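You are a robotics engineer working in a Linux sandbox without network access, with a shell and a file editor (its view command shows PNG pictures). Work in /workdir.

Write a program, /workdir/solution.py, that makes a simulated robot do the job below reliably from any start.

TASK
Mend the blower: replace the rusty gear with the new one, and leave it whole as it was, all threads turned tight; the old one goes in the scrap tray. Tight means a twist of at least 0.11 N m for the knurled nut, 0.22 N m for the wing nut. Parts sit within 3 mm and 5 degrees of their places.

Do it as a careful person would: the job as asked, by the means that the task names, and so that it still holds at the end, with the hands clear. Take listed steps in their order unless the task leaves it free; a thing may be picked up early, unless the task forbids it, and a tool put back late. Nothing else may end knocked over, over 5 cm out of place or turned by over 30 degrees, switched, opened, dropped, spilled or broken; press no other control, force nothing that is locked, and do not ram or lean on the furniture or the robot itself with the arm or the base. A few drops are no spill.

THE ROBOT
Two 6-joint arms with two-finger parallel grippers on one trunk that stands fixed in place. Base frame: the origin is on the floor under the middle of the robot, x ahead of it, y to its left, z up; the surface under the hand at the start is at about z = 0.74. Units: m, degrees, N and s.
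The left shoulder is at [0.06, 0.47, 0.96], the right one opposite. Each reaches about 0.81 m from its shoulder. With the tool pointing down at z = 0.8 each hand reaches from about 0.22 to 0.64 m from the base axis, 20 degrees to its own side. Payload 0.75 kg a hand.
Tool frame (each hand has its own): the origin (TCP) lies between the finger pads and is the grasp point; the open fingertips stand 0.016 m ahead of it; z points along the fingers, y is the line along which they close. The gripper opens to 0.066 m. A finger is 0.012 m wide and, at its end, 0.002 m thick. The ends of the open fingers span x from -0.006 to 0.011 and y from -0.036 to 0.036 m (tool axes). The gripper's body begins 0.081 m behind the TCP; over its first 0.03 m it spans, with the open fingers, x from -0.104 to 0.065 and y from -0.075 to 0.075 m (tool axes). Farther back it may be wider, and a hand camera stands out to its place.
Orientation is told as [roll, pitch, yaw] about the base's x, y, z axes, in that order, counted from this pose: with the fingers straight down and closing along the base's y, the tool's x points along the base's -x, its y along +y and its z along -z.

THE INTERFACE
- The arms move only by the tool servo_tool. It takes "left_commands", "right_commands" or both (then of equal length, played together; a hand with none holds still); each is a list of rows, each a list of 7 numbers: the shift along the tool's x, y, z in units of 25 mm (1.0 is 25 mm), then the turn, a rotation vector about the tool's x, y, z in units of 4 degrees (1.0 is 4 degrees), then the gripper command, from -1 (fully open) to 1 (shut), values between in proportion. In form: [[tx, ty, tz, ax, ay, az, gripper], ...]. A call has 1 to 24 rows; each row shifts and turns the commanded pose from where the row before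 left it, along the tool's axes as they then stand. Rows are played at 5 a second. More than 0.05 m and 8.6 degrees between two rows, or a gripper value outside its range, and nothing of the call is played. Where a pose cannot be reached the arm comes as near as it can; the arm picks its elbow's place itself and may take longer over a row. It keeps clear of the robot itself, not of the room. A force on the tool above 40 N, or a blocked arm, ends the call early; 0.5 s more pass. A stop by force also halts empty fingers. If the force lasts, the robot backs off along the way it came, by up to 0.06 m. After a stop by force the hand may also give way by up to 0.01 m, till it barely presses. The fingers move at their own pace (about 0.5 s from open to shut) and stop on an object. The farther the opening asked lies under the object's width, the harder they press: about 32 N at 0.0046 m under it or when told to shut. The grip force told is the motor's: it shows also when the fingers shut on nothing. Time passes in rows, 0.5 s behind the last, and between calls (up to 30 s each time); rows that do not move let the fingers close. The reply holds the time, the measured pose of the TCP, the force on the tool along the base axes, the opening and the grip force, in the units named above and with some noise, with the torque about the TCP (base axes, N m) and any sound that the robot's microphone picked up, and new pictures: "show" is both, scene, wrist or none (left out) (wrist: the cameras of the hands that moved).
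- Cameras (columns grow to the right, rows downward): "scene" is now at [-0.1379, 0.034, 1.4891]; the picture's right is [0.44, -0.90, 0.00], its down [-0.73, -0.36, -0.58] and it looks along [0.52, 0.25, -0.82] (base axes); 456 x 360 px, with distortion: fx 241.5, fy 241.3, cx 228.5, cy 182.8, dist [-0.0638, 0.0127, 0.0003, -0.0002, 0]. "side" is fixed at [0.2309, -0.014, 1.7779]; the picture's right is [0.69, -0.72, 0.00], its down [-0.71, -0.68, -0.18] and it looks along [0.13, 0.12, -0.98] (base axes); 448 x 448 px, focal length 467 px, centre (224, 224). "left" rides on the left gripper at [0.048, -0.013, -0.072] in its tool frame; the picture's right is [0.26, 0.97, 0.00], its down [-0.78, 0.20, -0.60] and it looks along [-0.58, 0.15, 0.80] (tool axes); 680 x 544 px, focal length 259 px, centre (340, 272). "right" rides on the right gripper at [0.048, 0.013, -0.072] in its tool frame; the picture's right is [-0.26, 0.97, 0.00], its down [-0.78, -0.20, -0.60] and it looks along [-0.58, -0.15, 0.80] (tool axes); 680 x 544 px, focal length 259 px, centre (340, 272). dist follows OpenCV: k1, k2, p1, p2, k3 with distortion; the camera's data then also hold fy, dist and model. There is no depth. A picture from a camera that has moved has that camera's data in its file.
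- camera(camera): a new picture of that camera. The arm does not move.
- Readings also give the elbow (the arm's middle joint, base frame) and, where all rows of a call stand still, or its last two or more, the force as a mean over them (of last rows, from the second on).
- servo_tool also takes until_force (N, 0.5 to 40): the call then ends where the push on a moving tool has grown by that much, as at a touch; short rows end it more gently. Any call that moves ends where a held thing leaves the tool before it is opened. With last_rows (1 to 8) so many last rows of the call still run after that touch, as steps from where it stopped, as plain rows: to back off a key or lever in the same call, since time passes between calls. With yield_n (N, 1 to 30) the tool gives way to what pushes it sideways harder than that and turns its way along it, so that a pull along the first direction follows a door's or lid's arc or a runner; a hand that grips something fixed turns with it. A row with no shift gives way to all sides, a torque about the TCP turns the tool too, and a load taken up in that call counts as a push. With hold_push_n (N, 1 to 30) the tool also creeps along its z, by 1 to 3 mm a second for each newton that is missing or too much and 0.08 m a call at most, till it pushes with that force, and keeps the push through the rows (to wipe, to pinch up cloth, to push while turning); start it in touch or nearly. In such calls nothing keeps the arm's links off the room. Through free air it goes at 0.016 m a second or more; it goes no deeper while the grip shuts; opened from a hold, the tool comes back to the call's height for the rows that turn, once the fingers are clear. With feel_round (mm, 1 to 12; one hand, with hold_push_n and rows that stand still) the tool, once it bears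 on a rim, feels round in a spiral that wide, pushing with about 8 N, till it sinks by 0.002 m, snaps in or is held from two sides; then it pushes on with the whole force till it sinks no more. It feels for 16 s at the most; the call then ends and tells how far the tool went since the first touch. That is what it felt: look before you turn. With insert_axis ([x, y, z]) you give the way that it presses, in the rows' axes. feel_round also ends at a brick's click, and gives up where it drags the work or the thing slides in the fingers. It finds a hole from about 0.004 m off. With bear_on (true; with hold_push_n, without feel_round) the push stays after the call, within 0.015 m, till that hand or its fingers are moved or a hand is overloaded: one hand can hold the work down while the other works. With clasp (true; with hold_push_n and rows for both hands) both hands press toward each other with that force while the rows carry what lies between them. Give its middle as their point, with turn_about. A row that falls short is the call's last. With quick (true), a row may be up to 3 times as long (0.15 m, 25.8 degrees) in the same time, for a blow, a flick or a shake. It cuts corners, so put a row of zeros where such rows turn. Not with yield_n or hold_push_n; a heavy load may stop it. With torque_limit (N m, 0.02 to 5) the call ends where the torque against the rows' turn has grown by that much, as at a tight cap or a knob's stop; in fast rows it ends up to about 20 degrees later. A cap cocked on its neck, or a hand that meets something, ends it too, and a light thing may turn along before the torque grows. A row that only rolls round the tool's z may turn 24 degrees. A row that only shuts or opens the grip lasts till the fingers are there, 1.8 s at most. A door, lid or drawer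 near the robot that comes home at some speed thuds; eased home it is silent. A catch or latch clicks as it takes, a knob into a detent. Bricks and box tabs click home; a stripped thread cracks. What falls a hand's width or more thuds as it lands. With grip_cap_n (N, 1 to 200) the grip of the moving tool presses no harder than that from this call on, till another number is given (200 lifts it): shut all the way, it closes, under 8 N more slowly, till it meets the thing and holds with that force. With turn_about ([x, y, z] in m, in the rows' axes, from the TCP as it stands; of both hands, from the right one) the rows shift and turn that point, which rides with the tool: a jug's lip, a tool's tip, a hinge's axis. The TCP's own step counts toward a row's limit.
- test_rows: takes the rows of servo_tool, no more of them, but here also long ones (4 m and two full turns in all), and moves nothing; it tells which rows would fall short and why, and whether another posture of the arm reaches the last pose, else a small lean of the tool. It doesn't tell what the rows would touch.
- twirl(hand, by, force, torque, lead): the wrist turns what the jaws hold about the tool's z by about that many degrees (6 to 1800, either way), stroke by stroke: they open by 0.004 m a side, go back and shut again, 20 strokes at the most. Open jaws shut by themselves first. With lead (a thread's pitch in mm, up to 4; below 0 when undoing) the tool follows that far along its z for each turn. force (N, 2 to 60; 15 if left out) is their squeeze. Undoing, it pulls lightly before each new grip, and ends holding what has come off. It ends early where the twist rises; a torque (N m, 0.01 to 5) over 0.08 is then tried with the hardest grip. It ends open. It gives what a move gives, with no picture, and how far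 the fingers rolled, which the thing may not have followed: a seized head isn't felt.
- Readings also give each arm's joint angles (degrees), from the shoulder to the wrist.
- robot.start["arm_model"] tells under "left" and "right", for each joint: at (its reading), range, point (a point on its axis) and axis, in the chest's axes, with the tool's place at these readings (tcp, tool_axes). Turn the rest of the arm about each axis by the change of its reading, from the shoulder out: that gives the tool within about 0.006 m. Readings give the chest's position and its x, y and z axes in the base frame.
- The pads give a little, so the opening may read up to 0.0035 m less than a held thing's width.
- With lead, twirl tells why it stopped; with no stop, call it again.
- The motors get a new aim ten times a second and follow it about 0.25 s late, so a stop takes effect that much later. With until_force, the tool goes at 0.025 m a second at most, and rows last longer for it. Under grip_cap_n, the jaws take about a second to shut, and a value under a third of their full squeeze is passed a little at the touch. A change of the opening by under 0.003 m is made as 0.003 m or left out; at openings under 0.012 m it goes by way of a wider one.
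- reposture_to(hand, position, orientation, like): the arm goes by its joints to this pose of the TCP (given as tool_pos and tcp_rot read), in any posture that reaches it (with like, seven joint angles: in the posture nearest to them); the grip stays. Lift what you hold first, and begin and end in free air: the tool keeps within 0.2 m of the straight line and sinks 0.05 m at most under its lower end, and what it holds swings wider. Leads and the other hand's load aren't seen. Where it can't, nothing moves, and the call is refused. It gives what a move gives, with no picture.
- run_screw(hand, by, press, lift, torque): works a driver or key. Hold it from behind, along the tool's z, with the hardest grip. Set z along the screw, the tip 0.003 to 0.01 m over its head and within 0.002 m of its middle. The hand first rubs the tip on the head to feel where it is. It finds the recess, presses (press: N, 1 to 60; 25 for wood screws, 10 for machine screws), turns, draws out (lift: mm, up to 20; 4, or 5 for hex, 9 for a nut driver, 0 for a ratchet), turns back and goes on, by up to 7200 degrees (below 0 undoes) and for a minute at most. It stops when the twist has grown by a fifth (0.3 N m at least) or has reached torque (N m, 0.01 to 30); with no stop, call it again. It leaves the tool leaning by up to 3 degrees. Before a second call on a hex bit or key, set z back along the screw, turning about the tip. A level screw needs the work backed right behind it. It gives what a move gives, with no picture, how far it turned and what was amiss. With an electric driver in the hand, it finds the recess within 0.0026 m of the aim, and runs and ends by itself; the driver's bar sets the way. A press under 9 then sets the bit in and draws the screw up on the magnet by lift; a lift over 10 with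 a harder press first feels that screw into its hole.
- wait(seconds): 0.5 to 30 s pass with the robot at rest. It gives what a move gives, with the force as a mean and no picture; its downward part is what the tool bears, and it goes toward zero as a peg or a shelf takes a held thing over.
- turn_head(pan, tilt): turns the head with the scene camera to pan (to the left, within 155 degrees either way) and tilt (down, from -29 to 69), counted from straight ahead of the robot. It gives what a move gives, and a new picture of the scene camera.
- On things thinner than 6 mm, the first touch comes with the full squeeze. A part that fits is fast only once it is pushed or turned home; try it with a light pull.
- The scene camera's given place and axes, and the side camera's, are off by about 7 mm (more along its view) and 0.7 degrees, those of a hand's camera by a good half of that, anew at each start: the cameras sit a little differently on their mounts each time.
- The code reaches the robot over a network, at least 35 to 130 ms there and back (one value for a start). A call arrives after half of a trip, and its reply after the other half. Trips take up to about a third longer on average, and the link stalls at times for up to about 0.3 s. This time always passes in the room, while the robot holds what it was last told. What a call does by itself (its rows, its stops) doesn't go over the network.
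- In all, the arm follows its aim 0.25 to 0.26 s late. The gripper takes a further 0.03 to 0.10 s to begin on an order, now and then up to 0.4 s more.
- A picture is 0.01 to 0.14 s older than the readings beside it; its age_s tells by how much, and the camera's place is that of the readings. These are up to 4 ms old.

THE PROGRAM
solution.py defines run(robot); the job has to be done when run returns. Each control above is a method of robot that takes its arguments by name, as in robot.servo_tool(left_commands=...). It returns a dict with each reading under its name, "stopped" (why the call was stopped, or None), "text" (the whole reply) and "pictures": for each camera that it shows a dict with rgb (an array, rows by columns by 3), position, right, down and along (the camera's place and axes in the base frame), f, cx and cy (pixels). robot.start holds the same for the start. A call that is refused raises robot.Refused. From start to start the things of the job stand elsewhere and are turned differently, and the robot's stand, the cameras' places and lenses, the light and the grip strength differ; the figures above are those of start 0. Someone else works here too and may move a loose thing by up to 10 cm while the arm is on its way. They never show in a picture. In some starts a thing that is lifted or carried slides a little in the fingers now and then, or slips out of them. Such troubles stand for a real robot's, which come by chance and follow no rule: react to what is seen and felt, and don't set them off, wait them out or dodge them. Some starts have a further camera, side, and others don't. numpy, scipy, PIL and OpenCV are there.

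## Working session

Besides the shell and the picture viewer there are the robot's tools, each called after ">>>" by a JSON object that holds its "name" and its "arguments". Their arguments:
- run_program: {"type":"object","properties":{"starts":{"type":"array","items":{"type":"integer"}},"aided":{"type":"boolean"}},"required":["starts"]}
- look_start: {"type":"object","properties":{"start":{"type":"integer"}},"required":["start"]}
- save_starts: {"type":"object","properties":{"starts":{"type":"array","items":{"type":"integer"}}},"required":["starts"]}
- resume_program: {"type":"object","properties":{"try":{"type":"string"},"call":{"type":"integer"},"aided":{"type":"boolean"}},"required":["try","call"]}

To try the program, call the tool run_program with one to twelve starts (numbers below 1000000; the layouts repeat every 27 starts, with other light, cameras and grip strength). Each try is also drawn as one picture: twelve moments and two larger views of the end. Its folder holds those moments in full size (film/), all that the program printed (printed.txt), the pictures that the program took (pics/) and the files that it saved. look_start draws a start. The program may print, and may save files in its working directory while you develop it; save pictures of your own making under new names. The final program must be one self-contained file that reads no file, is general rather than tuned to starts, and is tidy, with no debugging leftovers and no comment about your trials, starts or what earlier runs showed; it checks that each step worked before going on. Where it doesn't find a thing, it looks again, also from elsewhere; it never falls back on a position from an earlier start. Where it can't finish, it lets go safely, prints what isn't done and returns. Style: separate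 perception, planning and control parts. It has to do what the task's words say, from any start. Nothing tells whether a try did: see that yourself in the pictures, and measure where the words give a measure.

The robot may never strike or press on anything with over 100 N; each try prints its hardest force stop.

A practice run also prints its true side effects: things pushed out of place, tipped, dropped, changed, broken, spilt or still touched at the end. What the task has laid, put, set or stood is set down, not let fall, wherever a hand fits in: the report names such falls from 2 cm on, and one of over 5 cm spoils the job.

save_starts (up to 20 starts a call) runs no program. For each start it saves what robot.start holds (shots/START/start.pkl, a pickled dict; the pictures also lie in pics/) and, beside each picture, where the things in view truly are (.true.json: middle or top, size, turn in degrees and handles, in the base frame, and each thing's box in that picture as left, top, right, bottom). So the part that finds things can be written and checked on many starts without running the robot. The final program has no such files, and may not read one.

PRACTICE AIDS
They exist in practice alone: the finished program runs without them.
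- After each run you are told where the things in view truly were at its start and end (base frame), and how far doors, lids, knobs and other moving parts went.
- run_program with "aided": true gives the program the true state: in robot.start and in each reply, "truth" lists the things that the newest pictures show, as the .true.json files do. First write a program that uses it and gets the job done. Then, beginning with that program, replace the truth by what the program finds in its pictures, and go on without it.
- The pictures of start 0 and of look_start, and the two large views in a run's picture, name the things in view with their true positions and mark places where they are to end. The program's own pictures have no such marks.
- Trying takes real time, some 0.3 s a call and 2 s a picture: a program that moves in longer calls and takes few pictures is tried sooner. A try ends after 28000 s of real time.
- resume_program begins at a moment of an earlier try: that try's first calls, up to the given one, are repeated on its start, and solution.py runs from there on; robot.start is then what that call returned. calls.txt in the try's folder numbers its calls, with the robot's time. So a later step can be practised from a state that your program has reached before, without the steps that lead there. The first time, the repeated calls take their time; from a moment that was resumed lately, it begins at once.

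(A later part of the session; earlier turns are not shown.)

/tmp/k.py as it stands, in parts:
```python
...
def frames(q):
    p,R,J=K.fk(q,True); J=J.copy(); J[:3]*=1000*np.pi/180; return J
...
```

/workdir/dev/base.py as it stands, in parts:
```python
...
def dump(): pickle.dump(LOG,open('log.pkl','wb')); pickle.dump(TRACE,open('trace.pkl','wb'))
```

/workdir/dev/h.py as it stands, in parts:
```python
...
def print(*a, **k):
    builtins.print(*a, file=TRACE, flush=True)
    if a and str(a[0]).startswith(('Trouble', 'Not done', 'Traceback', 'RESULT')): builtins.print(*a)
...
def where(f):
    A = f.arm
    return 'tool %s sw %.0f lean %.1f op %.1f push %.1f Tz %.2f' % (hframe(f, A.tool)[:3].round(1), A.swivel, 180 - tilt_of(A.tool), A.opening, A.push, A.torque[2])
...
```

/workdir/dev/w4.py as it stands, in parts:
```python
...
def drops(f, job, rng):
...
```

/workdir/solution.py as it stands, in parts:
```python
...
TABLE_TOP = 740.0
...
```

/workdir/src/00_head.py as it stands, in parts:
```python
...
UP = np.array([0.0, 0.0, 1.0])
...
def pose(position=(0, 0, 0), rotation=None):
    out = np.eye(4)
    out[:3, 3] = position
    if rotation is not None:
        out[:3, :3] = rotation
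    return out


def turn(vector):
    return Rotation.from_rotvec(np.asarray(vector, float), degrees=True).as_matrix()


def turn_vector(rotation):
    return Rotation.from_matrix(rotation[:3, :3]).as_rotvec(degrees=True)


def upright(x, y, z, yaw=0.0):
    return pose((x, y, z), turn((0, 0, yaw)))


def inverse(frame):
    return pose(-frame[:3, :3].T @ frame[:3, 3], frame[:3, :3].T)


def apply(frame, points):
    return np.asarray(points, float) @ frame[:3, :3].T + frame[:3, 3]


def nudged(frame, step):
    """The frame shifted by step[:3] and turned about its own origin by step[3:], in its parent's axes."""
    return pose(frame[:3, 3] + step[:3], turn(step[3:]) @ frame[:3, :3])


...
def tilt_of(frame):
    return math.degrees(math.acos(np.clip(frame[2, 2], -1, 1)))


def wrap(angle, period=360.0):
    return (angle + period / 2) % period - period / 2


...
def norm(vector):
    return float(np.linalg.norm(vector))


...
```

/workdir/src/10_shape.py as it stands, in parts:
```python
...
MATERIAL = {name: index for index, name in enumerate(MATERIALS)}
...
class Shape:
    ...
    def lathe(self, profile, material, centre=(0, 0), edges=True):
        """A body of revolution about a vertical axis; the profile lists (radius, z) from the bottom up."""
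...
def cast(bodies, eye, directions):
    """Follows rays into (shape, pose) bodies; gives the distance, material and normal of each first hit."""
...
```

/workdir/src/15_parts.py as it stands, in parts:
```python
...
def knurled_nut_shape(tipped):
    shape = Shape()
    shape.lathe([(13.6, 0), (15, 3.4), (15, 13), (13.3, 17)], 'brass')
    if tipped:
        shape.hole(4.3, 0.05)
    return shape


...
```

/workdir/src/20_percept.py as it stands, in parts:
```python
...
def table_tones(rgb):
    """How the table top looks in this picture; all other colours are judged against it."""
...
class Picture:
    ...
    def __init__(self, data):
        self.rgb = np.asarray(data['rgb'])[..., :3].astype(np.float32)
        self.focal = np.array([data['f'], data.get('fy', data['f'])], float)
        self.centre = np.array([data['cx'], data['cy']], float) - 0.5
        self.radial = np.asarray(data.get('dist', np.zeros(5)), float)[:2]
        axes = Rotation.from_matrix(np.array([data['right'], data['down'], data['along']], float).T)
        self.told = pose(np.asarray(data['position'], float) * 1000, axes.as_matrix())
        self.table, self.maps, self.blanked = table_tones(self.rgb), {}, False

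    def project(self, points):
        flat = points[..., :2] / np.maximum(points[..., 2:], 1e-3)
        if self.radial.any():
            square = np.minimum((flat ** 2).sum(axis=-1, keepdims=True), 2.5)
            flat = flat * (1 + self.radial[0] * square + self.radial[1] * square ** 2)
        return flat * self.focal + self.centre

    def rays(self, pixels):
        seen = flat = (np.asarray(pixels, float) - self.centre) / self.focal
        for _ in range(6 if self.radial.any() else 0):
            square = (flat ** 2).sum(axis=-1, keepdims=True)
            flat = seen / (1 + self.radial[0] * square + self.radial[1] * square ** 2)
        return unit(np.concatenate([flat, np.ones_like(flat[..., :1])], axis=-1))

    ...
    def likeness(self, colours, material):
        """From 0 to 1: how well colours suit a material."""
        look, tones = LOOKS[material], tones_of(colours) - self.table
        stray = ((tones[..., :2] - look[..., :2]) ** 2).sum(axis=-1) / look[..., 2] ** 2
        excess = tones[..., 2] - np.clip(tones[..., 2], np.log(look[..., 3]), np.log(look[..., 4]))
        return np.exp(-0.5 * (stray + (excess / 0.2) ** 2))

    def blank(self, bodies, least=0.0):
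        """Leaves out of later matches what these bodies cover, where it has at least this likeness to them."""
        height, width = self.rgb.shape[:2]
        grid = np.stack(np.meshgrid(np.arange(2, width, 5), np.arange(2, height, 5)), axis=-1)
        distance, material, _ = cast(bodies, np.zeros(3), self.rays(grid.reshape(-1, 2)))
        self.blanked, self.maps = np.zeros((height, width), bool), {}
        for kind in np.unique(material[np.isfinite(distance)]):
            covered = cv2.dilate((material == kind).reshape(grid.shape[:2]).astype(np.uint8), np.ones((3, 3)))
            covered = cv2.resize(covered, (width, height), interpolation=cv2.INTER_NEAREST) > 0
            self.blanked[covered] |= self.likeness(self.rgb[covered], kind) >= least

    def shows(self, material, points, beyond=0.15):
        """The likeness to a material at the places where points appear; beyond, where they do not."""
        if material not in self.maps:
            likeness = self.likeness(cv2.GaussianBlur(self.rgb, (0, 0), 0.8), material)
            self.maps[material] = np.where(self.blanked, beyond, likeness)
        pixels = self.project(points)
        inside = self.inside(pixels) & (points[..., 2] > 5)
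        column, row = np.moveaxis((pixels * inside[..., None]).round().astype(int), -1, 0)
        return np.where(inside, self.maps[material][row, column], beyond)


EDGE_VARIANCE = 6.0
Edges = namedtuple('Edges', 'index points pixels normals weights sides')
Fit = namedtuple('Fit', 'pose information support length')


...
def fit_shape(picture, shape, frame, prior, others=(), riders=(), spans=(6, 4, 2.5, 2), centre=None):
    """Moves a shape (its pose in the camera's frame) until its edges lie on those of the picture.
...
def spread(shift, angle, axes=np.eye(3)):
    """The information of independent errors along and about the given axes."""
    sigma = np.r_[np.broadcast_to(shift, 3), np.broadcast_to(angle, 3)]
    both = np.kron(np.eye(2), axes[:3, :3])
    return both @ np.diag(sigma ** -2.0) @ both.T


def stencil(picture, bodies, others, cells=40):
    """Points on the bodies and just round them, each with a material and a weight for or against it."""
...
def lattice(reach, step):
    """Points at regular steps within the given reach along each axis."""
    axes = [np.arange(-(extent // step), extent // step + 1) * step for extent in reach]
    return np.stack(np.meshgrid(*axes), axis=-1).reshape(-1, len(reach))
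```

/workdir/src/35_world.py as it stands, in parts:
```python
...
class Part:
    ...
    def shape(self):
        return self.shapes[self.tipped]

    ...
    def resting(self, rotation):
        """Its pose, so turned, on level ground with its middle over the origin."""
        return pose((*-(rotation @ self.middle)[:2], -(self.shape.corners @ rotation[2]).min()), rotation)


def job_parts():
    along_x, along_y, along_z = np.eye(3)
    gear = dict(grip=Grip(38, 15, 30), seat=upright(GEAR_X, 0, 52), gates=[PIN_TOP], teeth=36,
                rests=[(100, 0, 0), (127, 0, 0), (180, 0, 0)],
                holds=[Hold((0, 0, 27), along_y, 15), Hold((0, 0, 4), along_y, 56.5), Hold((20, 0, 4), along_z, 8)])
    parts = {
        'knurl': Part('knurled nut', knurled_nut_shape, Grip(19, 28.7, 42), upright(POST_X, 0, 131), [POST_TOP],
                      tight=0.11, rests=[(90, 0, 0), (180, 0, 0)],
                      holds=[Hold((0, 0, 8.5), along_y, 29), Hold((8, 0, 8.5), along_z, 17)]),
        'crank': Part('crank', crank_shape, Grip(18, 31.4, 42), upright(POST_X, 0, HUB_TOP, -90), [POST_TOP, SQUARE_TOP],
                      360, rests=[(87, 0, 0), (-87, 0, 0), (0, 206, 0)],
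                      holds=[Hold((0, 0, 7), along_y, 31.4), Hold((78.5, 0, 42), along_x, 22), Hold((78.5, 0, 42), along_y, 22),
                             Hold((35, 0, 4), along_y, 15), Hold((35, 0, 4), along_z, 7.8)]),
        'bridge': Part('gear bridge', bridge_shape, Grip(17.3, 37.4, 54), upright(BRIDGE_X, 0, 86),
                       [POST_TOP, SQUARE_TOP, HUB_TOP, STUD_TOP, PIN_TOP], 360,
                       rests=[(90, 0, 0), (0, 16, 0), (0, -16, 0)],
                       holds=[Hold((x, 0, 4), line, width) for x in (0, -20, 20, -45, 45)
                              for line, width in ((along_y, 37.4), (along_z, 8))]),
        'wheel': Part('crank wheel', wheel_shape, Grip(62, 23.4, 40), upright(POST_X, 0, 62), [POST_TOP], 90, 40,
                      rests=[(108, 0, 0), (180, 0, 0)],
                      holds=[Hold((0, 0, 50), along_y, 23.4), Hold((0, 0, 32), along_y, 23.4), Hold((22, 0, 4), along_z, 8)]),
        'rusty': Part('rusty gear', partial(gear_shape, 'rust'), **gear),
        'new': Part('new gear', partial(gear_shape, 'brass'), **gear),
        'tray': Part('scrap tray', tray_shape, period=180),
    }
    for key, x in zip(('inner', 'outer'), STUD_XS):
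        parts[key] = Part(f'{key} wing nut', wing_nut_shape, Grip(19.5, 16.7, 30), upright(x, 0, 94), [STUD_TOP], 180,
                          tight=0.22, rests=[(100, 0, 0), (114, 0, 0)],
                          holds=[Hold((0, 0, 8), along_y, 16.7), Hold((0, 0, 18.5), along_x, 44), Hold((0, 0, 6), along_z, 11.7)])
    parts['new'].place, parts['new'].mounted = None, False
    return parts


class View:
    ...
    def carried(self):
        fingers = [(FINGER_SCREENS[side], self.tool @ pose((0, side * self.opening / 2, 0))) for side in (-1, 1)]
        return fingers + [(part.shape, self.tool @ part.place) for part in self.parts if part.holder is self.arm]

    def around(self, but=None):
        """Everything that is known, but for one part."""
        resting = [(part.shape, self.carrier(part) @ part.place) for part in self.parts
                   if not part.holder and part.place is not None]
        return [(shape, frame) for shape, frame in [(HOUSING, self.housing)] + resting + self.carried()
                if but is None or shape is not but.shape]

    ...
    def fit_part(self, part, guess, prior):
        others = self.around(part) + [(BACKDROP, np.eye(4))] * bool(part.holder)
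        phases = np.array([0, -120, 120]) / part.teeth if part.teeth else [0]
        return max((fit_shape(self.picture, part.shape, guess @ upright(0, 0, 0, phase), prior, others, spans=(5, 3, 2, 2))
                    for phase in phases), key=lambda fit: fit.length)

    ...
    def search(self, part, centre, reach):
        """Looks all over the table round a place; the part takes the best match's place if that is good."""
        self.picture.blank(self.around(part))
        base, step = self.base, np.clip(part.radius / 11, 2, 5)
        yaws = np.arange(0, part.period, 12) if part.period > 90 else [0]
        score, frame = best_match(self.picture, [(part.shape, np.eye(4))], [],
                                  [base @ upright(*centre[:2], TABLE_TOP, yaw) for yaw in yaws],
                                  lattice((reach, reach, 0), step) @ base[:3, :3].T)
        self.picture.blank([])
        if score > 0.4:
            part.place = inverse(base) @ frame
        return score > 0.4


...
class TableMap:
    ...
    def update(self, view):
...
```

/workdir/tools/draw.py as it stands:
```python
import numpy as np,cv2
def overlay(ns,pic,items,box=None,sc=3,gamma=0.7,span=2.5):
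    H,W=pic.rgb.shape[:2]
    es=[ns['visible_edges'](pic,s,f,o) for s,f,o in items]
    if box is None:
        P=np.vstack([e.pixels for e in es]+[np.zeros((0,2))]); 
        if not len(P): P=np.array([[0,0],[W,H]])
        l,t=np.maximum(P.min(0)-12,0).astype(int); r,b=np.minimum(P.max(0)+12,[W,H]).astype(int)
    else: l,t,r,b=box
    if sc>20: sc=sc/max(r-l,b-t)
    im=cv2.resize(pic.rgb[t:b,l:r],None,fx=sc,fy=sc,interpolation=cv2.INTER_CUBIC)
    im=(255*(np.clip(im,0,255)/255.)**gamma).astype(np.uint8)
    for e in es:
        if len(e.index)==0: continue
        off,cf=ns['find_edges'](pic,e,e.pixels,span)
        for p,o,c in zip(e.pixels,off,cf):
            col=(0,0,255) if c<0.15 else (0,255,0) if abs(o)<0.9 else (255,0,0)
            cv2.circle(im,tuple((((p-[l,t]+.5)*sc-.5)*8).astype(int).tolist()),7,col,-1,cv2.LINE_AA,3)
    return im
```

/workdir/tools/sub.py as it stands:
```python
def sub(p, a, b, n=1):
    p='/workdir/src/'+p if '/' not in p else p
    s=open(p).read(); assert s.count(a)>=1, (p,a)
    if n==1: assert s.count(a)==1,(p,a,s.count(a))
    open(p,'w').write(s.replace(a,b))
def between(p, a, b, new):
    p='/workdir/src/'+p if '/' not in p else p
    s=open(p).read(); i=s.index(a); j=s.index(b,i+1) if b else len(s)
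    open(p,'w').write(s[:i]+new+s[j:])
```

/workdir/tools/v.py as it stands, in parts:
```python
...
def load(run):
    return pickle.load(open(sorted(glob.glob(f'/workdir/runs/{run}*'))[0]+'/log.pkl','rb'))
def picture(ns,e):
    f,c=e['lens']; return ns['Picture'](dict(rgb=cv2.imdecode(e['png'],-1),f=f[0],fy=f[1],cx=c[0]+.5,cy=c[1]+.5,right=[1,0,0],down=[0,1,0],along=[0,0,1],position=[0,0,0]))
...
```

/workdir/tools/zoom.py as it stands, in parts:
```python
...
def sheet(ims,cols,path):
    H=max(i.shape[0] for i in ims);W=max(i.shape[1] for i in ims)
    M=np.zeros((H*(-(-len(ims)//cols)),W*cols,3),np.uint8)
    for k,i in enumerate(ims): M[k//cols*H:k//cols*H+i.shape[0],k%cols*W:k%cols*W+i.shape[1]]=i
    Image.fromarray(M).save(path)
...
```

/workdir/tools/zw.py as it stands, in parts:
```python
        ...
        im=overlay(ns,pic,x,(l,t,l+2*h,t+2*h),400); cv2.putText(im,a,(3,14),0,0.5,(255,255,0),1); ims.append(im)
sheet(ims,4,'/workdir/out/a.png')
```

```bash
cd /workdir; PYTHONPATH=tools python - <<'E'
from sub import *
between('20_percept.py',"def best_match(","def lattice(",'''def stencil_scores(picture, points, material, weights, shifts):
    """How well a stencil's materials show at each of these shifts of it, up to 1."""
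    return sum((picture.shows(kind, points[material == kind] + shifts[:, None]) @ weights[material == kind]
                for kind in np.unique(material)), np.zeros(len(shifts)))


def best_match(picture, bodies, others, frames, shifts, cells=40):
    """Tries the bodies (placed in each frame) at all shifts; gives the best score and its frame."""
    best = (-1.0, frames[0])
    for frame in frames:
        sample = stencil(picture, [(shape, frame @ place) for shape, place in bodies], others, cells)
        if len(sample[0]) < 20:
            continue
        tried = shifts
        if len(shifts) > 300:
            tried = shifts[np.argsort(-stencil_scores(picture, *(column[::7] for column in sample), shifts))[:150]]
        values = stencil_scores(picture, *sample, tried)
        if values.max() > best[0]:
            best = (float(values.max()), pose(frame[:3, 3] + tried[values.argmax()], frame[:3, :3]))
    return best


''')
E
cat > tools/rec.py <<'E'
import sys,time; sys.path.insert(0,'/workdir/tools')
from held import *
def lying(part, point, step):
    return [upright(*point, yaw) @ part.resting(turn(rest)) for rest in part.rests
            for yaw in (range(0, 360, step) if rest[0] % 180 or rest[1] else range(0, part.period, step) if part.period > 90 else [0])]
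def unlike(part, f, g):
    if part.period <= 90: return np.degrees(np.arccos(np.clip(f[:3, 2] @ g[:3, 2], -1, 1)))
    return norm(turn_vector(f[:3, :3].T @ g[:3, :3]))
def match_across(views, part, frame, shifts):
    scores = sum(stencil_scores(view.picture, *stencil(view.picture, [(part.shape, base @ frame)], view.carried(), 26), shifts @ base[:3, :3].T)
                 for view, base in views) / len(views)
    return scores.max(), pose(frame[:3, 3] + shifts[scores.argmax()], frame[:3, :3])
def turned(part, frame, vector):
    return nudged(frame @ pose(part.middle), np.r_[0, 0, 0, vector]) @ pose(-part.middle)
def fit_across(views, part, frame):
    covariance = np.linalg.inv(spread(3, 8)); fits = []
    for view, base in views + views:
        both = np.kron(np.eye(2), base[:3, :3]); prior = np.linalg.inv(both @ covariance @ both.T); guess = base @ frame
        if len(fits) < 2: guess = fit_shape(view.picture, part.shape, guess, prior, view.around(part), spans=(7, 5, 4)).pose
        fit = view.fit_part(part, guess, prior); fits.append(fit)
        frame = inverse(base) @ fit.pose
        covariance = both.T @ np.linalg.inv(fit.information + prior * 0.3) @ both + np.linalg.inv(spread(1, 1))
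    return frame, fits[-2:]
def recognise(views, part, point, reach, K=5):
    for view in views: view.picture.blank(view.around(part), 0.25)
    views = [(view, view.base) for view in views]
    shifts = np.vstack([lattice((reach, reach, 0), reach / 6) + UP * z for z in (0, 9, 18)])
    M = sorted((match_across(views, part, f, shifts) for f in lying(part, point, 10 if part.period == 360 else 20)), key=lambda m: -m[0]); picks = []
    for s, f in M:
        if len(picks) < K and all(unlike(part, f, g) > 25 for _, g in picks): picks.append((s, f))
    out = []
    for best in picks:
        for step in (14, 10, 6):
            for axis in np.eye(3):
                best = max([best] + [match_across(views, part, turned(part, best[1], axis * sense * step), lattice((3, 3, 3), 1.5)) for sense in (-1, 1)], key=lambda m: m[0])
        frame, fits = fit_across(views, part, best[1])
        out.append(((frame, best[1], np.mean([f.support for f in fits]), np.mean([f.length for f in fits])), match_across(views, part, frame, lattice((1, 1, 1), 1))[0], best[0]))
    return out
if __name__=='__main__':
    D=pickle.load(open('out/drops.pkl','rb')); R={}
    a,b=map(int,sys.argv[1:3]); PP=[job_parts(),job_parts()]
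    for n in list(range(len(D)))[a::b]:
        rng=np.random.default_rng(n); d=D[n]; c=np.array(d['truth'][0][0])*1000
        V=[view(d['views'][j],P) for j,P in zip((-2,-1),PP)]; part=PP[0][d['name']]; part.tipped=True
        pt=c+np.r_[rng.uniform(-6,6,2),0]; pt[2]=TABLE_TOP+50*(c[2]>TABLE_TOP+52)
        R[n]=recognise(V,part,pt,18 if part.period<360 else 28); part.tipped=False
    pickle.dump(R,open(f'out/rec{a}.pkl','wb'))
E
cat > tools/rec2.py <<'E'
import sys; sys.path.insert(0,'/workdir/tools')
from held import *
D=pickle.load(open('out/drops.pkl','rb')); P=job_parts(); R={}
for a in (0,1): R.update(pickle.load(open(f'out/rec{a}.pkl','rb')))
def err(d,part,b):
    c,yaw,tilt,_=d['truth'][0]; t=tilt_of(b); dt=t-tilt
    if d['name']=='bridge': dt=min(dt,180-t-tilt,key=abs)
    return norm(apply(b,part.middle)-np.array(c)*1000),dt
key=lambda x:x[0][3]**0.5*x[0][2]*x[1]
bad=0
for k in P:
  for n,d in enumerate(D):
    if d['name']!=k: continue
    F=R[n]; E=[err(d,P[k],f[0][0]) for f in F]; i=max(range(len(F)),key=lambda i:key(F[i]))
    good=[x[0]<7 and abs(x[1])<8 for x in E]; f,c,c0=F[i]; bad+=not good[i]
    if not good[i] or 'all' in sys.argv: print('%2d %-6s t%3d'%(n,k,d['truth'][0][2]),'%s #%d s%.2f l%3d c%.2f e%4.1f %4.0f   colour %.2f e%4.1f %4.0f'%('ok ' if good[i] else 'ALT' if any(good) else 'BAD',i,f[2],f[3],c,*E[i],c0,*err(d,P[k],f[1])))
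print(bad,len(R))
E
time (python tools/rec.py 0 2 & python tools/rec.py 1 2; wait); python tools/rec2.py
```

```text
21 knurl  t 10 ALT #4 s0.55 l 87 c0.59 e 1.7   59   colour 0.63 e 4.3   70
45 knurl  t  0 BAD #1 s0.58 l150 c0.70 e 1.1  173   colour 0.71 e 2.7  166
64 knurl  t 90 ALT #2 s0.31 l 39 c0.46 e 3.4   -8   colour 0.47 e 3.1  -10
31 crank  t 87 BAD #0 s0.66 l383 c0.74 e 7.2   -0   colour 0.73 e 7.6    4
10 wheel  t 13 BAD #0 s0.22 l132 c0.75 e10.6   -1   colour 0.76 e11.3   -3
11 rusty  t  0 BAD #2 s0.40 l160 c0.41 e20.6  164   colour 0.40 e18.1  161
18 rusty  t 20 BAD #1 s0.44 l138 c0.55 e25.0  141   colour 0.56 e23.1  153
36 rusty  t  0 BAD #3 s0.36 l115 c0.66 e19.7  168   colour 0.66 e23.1  165
62 rusty  t126 BAD #3 s0.26 l 83 c0.33 e 7.9   23   colour 0.34 e 5.3   28
69 rusty  t 10 ALT #3 s0.51 l159 c0.52 e21.0  151   colour 0.52 e19.3  145
58 inner  t114 BAD #2 s0.49 l108 c0.71 e 3.8  -19   colour 0.62 e 2.8  -23
59 outer  t 87 BAD #1 s0.48 l 58 c0.48 e12.9   14   colour 0.51 e14.5   22
12 81
real	2m58.505s
user	5m42.861s
sys	0m4.879s
```

```bash
cd /workdir; PYTHONPATH=tools python - <<'E'
from sub import *
between('/workdir/tools/rec.py',"    M = sorted(","if __name__",'''    picks = []
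    for rest in part.rests:
        period = 360 if rest[0] % 180 or rest[1] else part.period if part.period > 90 else 1
        yaws = np.arange(0, period, 10 if part.period == 360 else 20)
        M = [match_across(views, part, upright(*point, yaw) @ part.resting(turn(rest)), shifts) for yaw in yaws]
        sc = np.array([m[0] for m in M]); picks.append(M[sc.argmax()])
        if period == 360: picks.append(M[np.where(np.abs(wrap(yaws - yaws[sc.argmax()])) > 60, sc, -1).argmax()])
    out = []; top = max(p[0] for p in picks)
    for first in picks:
        if first[0] < 0.6 * top: continue
        best = first = match_across(views, part, first[1], lattice((3, 3, 4.5), 1.5))
        for step in (14, 10, 6):
            for axis in np.eye(3):
                best = max([best] + [match_across(views, part, turned(part, best[1], axis * sense * step), lattice((3, 3, 3), 1.5)) for sense in (-1, 1)], key=lambda m: m[0])
        for b in (first, best):
            frame, fits = fit_across(views, part, b[1])
            out.append(((frame, b[1], np.mean([f.support for f in fits]), np.mean([f.length for f in fits])), match_across(views, part, frame, lattice((1, 1, 1), 1))[0], b[0]))
    return out
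''')
E
time (python tools/rec.py 0 2 & python tools/rec.py 1 2; wait); python tools/rec2.py
```

```text
57 knurl  t180 ALT #0 s0.84 l149 c0.77 e 3.4 -174   colour 0.76 e 3.7 -180
64 knurl  t 90 ALT #6 s0.27 l 56 c0.43 e 1.6   85   colour 0.43 e 5.2   90
31 crank  t 87 BAD #0 s0.66 l382 c0.74 e 7.2   -0   colour 0.73 e 6.5    0
10 wheel  t 13 BAD #1 s0.24 l141 c0.76 e 9.8   -5   colour 0.76 e 9.4   -5
18 rusty  t 20 BAD #11 s0.44 l140 c0.55 e25.0  141   colour 0.56 e22.8  154
62 rusty  t126 BAD #11 s0.26 l 83 c0.33 e 7.9   23   colour 0.34 e 5.3   28
65 inner  t101 BAD #3 s0.37 l 38 c0.29 e11.4    1   colour 0.32 e14.8   -1
59 outer  t 87 BAD #3 s0.62 l 86 c0.45 e10.5   14   colour 0.49 e15.0   29
8 81
real	3m31.134s
user	6m46.945s
sys	0m4.204s
```

```bash
cd /workdir; cat > tools/rec3.py <<'E'
import sys; sys.path.insert(0,'/workdir/tools')
from held import *
from draw import overlay
D=pickle.load(open('out/drops.pkl','rb')); P=job_parts(); R={}; ims=[]
for a in (0,1): R.update(pickle.load(open(f'out/rec{a}.pkl','rb')))
key=lambda x:x[0][3]**0.5*x[0][2]*x[1]
for n in map(int,sys.argv[1:]):
    d=D[n]; part=P[d['name']]; part.tipped=True; f=max(R[n],key=key)[0][0]
    print(n,[(round(tilt_of(x[0][0])),round(x[0][2],2),round(x[0][3]),round(x[1],2)) for x in R[n]])
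    for j in (-2,-1):
        e=d['views'][j]; pic=picture(ns,e); p=apply(e['base']@f,part.middle); c=pic.project(p); h=int((part.radius+22)*259/p[2]); l,t=np.clip(c-h,0,[680-2*h,544-2*h]).astype(int)
        im=overlay(ns,pic,[(part.shape,e['base']@f,[])],(l,t,l+2*h,t+2*h),370); cv2.putText(im,str(n),(3,14),0,0.5,(255,255,0),1); ims.append(im)
sheet(ims,4,'/workdir/out/a.png')
E
python tools/rec3.py 57 10 18 62 59 72 | sed 's/np.float..//g'
```

```text
57 [(6, (0.84), 149, (0.77)), (15, (0.74), 103, (0.78)), (74, (0.53), 81, (0.75)), (64, (0.69), 111, (0.77)), (113, (0.64), 116, (0.76)), (117, (0.64), 121, (0.76)), (175, (0.76), 162, (0.79)), (175, (0.74), 158, (0.79))]
10 [(6, (0.2), 115, (0.75)), (8, (0.24), 142, (0.76)), (179, (0.11), 51, (0.53)), (168, (0.19), 72, (0.68))]
18 [(7, (0.33), 111, (0.55)), (7, (0.33), 111, (0.55)), (100, (0.14), 40, (0.42)), (133, (0.24), 78, (0.5)), (99, (0.22), 67, (0.38)), (117, (0.25), 80, (0.46)), (129, (0.27), 85, (0.49)), (148, (0.3), 93, (0.53)), (125, (0.21), 66, (0.44)), (166, (0.24), 94, (0.53)), (172, (0.29), 98, (0.55)), (161, (0.44), 140, (0.55))]
62 [(3, (0.19), 69, (0.33)), (28, (0.22), 77, (0.35)), (92, (0.2), 48, (0.3)), (81, (0.22), 83, (0.29)), (95, (0.16), 51, (0.31)), (92, (0.24), 78, (0.3)), (122, (0.18), 53, (0.33)), (122, (0.17), 54, (0.32)), (125, (0.18), 56, (0.33)), (139, (0.22), 63, (0.32)), (178, (0.19), 67, (0.34)), (149, (0.26), 83, (0.33))]
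59 [(1, (0.32), 63, (0.35)), (29, (0.28), 56, (0.46)), (100, (0.39), 67, (0.44)), (101, (0.62), 87, (0.45)), (111, (0.18), 33, (0.37)), (134, (0.16), 27, (0.45)), (110, (0.55), 81, (0.45)), (113, (0.46), 58, (0.47)), (123, (0.2), 32, (0.41)), (144, (0.22), 32, (0.51))]
72 [(12, (0.63), 131, (0.77)), (16, (0.64), 103, (0.78)), (101, (0.42), 76, (0.64)), (130, (0.53), 127, (0.75)), (107, (0.42), 91, (0.75)), (119, (0.53), 121, (0.75)), (174, (0.62), 151, (0.8)), (174, (0.62), 151, (0.8))]
```

View /workdir/out/a.png

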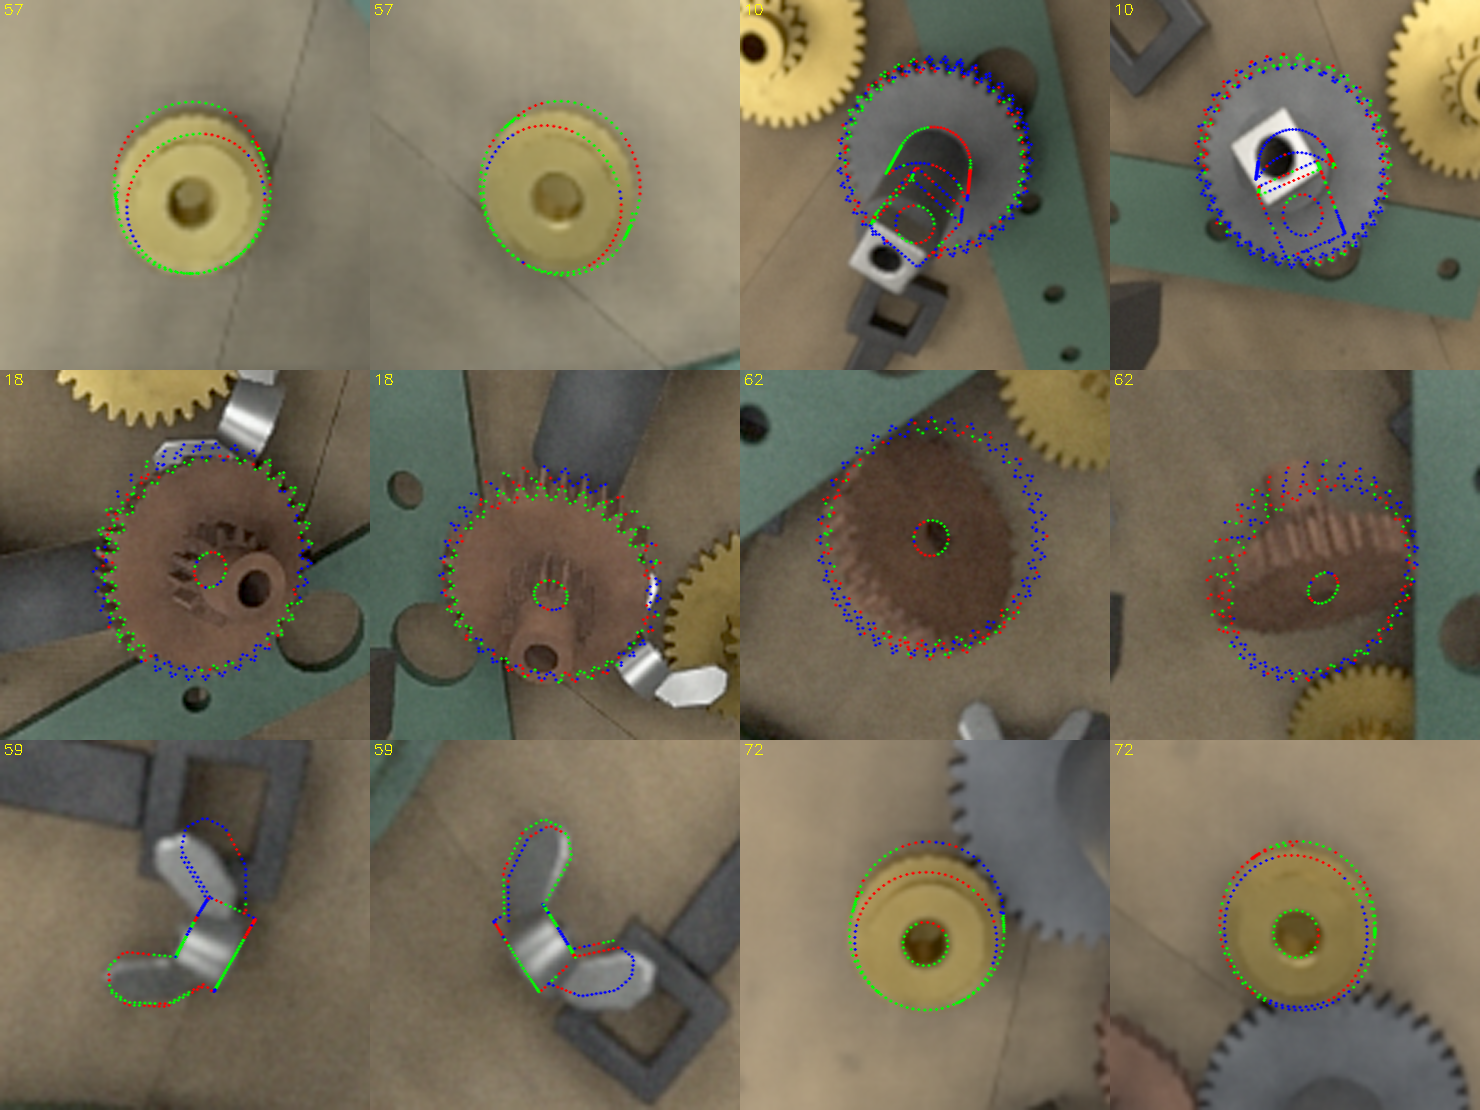

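```bash
cd /workdir; PYTHONPATH=tools python - <<'E'
from sub import *
sub('15_parts.py',"""    shape.lathe([(13.6, 0), (15, 3.4), (15, 13), (13.3, 17)], 'brass')
    if tipped:
""","""    foot = [(11.7, 0), (11.7, 3), (14.4, 3)] if tipped else [(13.6, 0)]
    shape.lathe(foot + [(15, 3.4), (15, 13), (13.3, 17)], 'brass')
    if tipped:
""")
between('20_percept.py',"    def blank(self","EDGE_VARIANCE",'''    def blank(self, bodies, least=0.0):
        """Leaves out of later matches the bare table, and what these bodies cover if it has the least likeness to them."""
        height, width = self.rgb.shape[:2]
        grid = np.stack(np.meshgrid(np.arange(2, width, 5), np.arange(2, height, 5)), axis=-1)
        distance, material, _ = cast(bodies, np.zeros(3), self.rays(grid.reshape(-1, 2)))
        self.blanked, self.maps = np.zeros((height, width), bool), {}
        self.bare = self.likeness(self.blurred, MATERIAL['table'])
        for kind in np.unique(material[np.isfinite(distance)]):
            covered = cv2.dilate((material == kind).reshape(grid.shape[:2]).astype(np.uint8), np.ones((3, 3)))
            covered = cv2.resize(covered, (width, height), interpolation=cv2.INTER_NEAREST) > 0
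            self.blanked[covered] |= self.likeness(self.blurred[covered], kind) >= least

    def unblank(self):
        self.blanked, self.bare, self.maps = False, 0.0, {}

    def shows(self, material, points, beyond=0.15):
        """The likeness to a material at the places where points appear; beyond, where they do not."""
        if material not in self.maps:
            self.maps[material] = np.where(self.blanked, beyond, self.likeness(self.blurred, material) * (1 - self.bare))
        pixels = self.project(points)
        inside = self.inside(pixels) & (points[..., 2] > 5)
        column, row = np.moveaxis((pixels * inside[..., None]).round().astype(int), -1, 0)
        return np.where(inside, self.maps[material][row, column], beyond)


''')
sub('20_percept.py',"self.table, self.maps, self.blanked = table_tones(self.rgb), {}, False","self.table, self.blurred = table_tones(self.rgb), cv2.GaussianBlur(self.rgb, (0, 0), 0.8)\n        self.unblank()")
sub('35_world.py',"rests=[(100, 0, 0), (127, 0, 0), (180, 0, 0)]","rests=[(16, 0, 0), (105, 0, 0), (127, 0, 0), (180, 0, 0)]")
sub('35_world.py',"rests=[(108, 0, 0), (180, 0, 0)]","rests=[(14, 0, 0), (108, 0, 0), (180, 0, 0)]")
sub('35_world.py',"rests=[(100, 0, 0), (114, 0, 0)]","rests=[(16, 0, 0), (101, 0, 0), (114, 0, 0)]")
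sub('35_world.py',"self.picture.blank([])","self.picture.unblank()")
E
time (python tools/rec.py 0 2 & python tools/rec.py 1 2; wait); python tools/rec2.py all | cut -c1-52 | pr -2 -t -w 110
```

```text
21 knurl  t 10 ok  #0 s0.62 l110 c0.51 e 0.7   -6      43 rusty	 t126 ok  #7 s0.71 l180 c0.65 e 0.9    0
28 knurl  t  0 ok  #1 s0.67 l132 c0.83 e 1.5	2      50 rusty	 t112 ok  #11 s0.48 l124 c0.64 e 2.9   -0
45 knurl  t  0 ok  #0 s0.80 l174 c0.71 e 1.8	1      56 rusty	 t127 ok  #15 s0.70 l208 c0.60 e 1.6   -0
57 knurl  t180 ok  #6 s0.89 l222 c0.83 e 2.9   -4      62 rusty	 t126 ok  #11 s0.66 l189 c0.53 e 2.7	0
64 knurl  t 90 ok  #2 s0.34 l 45 c0.46 e 1.2	2      69 rusty	 t 10 ok  #0 s0.59 l181 c0.64 e 2.0   -1
72 knurl  t180 ok  #7 s0.71 l219 c0.82 e 2.5   -6      77 rusty	 t127 ok  #10 s0.63 l181 c0.53 e 2.1   -0
80 knurl  t180 ok  #6 s0.76 l206 c0.38 e 0.9   -3       5 new	 t127 ok  #11 s0.62 l196 c0.81 e 2.4   -1
 6 crank  t 87 ok  #0 s0.59 l347 c0.74 e 1.1	0      12 new	 t  4 ok  #0 s0.35 l145 c0.71 e 2.2    0
13 crank  t  0 ok  #0 s0.71 l429 c0.82 e 1.7	1      19 new	 t  0 ok  #0 s0.70 l240 c0.60 e 1.7    0
20 crank  t 87 ok  #1 s0.73 l444 c0.82 e 1.9   -3      27 new	 t 99 ok  #11 s0.57 l137 c0.65 e 2.6	0
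31 crank  t 87 BAD #0 s0.66 l382 c0.76 e 7.2   -0      30 new	 t  0 ok  #3 s0.75 l186 c0.81 e 3.0    0
38 crank  t  0 ok  #1 s0.84 l464 c0.82 e 1.3	1      37 new	 t 27 ok  #3 s0.57 l149 c0.68 e 0.9   -0
71 crank  t 87 ok  #0 s0.61 l352 c0.72 e 1.5	0      44 new	 t  0 ok  #3 s0.59 l219 c0.85 e 2.9    0
79 crank  t 87 ok  #0 s0.64 l311 c0.71 e 1.7   -1      51 new	 t126 ok  #10 s0.68 l168 c0.75 e 3.2   -0
 2 bridge t 11 ok  #0 s0.93 l892 c0.65 e 2.0	1      63 new	 t180 ok  #15 s0.45 l128 c0.84 e 2.9   -3
 9 bridge t180 ok  #1 s0.96 l1066 c0.84 e 3.0	-1     70 new	 t  0 ok  #0 s0.62 l 60 c0.49 e 1.4    0
16 bridge t  0 ok  #12 s0.96 l781 c0.79 e 1.3	 1     78 new	 t126 ok  #7 s0.72 l161 c0.78 e 1.8   -0
24 bridge t 90 ok  #0 s0.96 l696 c0.72 e 1.3	0       0 inner	 t 97 ok  #8 s0.67 l118 c0.67 e 0.8    3
34 bridge t147 ok  #10 s0.98 l798 c0.66 e 1.7	 0      7 inner	 t 16 ok  #1 s0.61 l137 c0.62 e 1.9   -0
41 bridge t  0 ok  #1 s1.00 l1059 c0.79 e 2.6	 0     14 inner	 t114 ok  #6 s0.77 l117 c0.43 e 1.3    0
48 bridge t180 ok  #7 s0.96 l765 c0.82 e 1.9   -2      22 inner	 t101 ok  #0 s0.61 l143 c0.77 e 2.0    4
54 bridge t 21 ok  #8 s0.93 l889 c0.86 e 2.4   -1      29 inner	 t101 ok  #7 s0.57 l108 c0.70 e 1.4   -1
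60 bridge t 10 ok  #1 s0.80 l663 c0.71 e 1.6   -0      32 inner	 t101 ok  #6 s0.72 l140 c0.75 e 2.8    1
67 bridge t  0 ok  #1 s0.91 l916 c0.83 e 1.8	1      39 inner	 t  0 ok  #3 s0.70 l191 c0.53 e 1.3    2
75 bridge t 15 ok  #8 s0.89 l865 c0.67 e 1.9   -0      46 inner	 t101 ok  #3 s0.66 l140 c0.76 e 1.5   -3
 3 wheel  t  8 ok  #3 s0.43 l197 c0.82 e 3.4   -1      52 inner	 t114 ok  #11 s0.63 l 85 c0.38 e 2.2	0
10 wheel  t 13 ok  #2 s0.44 l259 c0.79 e 4.4	0      58 inner	 t114 ok  #4 s0.63 l159 c0.74 e 3.6    2
17 wheel  t110 ok  #6 s0.83 l376 c0.80 e 1.5	0      65 inner	 t101 ok  #7 s0.48 l 88 c0.45 e 5.0    3
25 wheel  t110 ok  #6 s0.72 l263 c0.78 e 0.6	0      73 inner	 t  0 ok  #1 s0.66 l163 c0.51 e 1.9    1
35 wheel  t 11 ok  #3 s0.67 l334 c0.83 e 2.3   -1       1 outer	 t  0 ok  #5 s0.70 l160 c0.59 e 1.4    1
42 wheel  t  0 ok  #0 s0.71 l357 c0.84 e 1.8	0       8 outer	 t 96 ok  #3 s0.73 l176 c0.73 e 2.0    6
49 wheel  t103 ok  #4 s0.49 l238 c0.80 e 2.4	0      15 outer	 t101 ok  #3 s0.64 l155 c0.81 e 0.8    2
55 wheel  t 86 ok  #7 s0.55 l296 c0.49 e 2.7   -1      23 outer	 t114 ok  #5 s0.70 l134 c0.72 e 1.7    1
61 wheel  t126 ok  #7 s0.58 l263 c0.69 e 4.5   -1      33 outer	 t 17 ok  #5 s0.74 l164 c0.63 e 2.4    2
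68 wheel  t  0 ok  #1 s0.56 l257 c0.83 e 1.4	0      40 outer	 t114 ok  #10 s0.58 l152 c0.66 e 2.5	3
76 wheel  t103 ok  #6 s0.65 l260 c0.46 e 1.4   -0      47 outer	 t  0 ok  #0 s0.68 l170 c0.42 e 1.4    1
 4 rusty  t 11 ok  #2 s0.43 l118 c0.58 e 2.0	5      53 outer	 t  0 ok  #2 s0.73 l206 c0.51 e 2.0    1
11 rusty  t  0 ok  #1 s0.56 l227 c0.67 e 2.8	1      59 outer	 t 87 BAD #7 s0.62 l 83 c0.45 e 9.0   14
18 rusty  t 20 ok  #3 s0.53 l172 c0.63 e 1.3   -0      66 outer	 t101 ok  #11 s0.39 l 69 c0.45 e 5.0	1
26 rusty  t127 ok  #10 s0.70 l167 c0.58 e 1.9	-1     74 outer	 t114 ok  #7 s0.63 l127 c0.69 e 2.0   -0
36 rusty  t  0 ok  #1 s0.63 l186 c0.59 e 1.5	0      2 81
real	4m11.401s
user	8m16.336s
sys	0m2.028s
```

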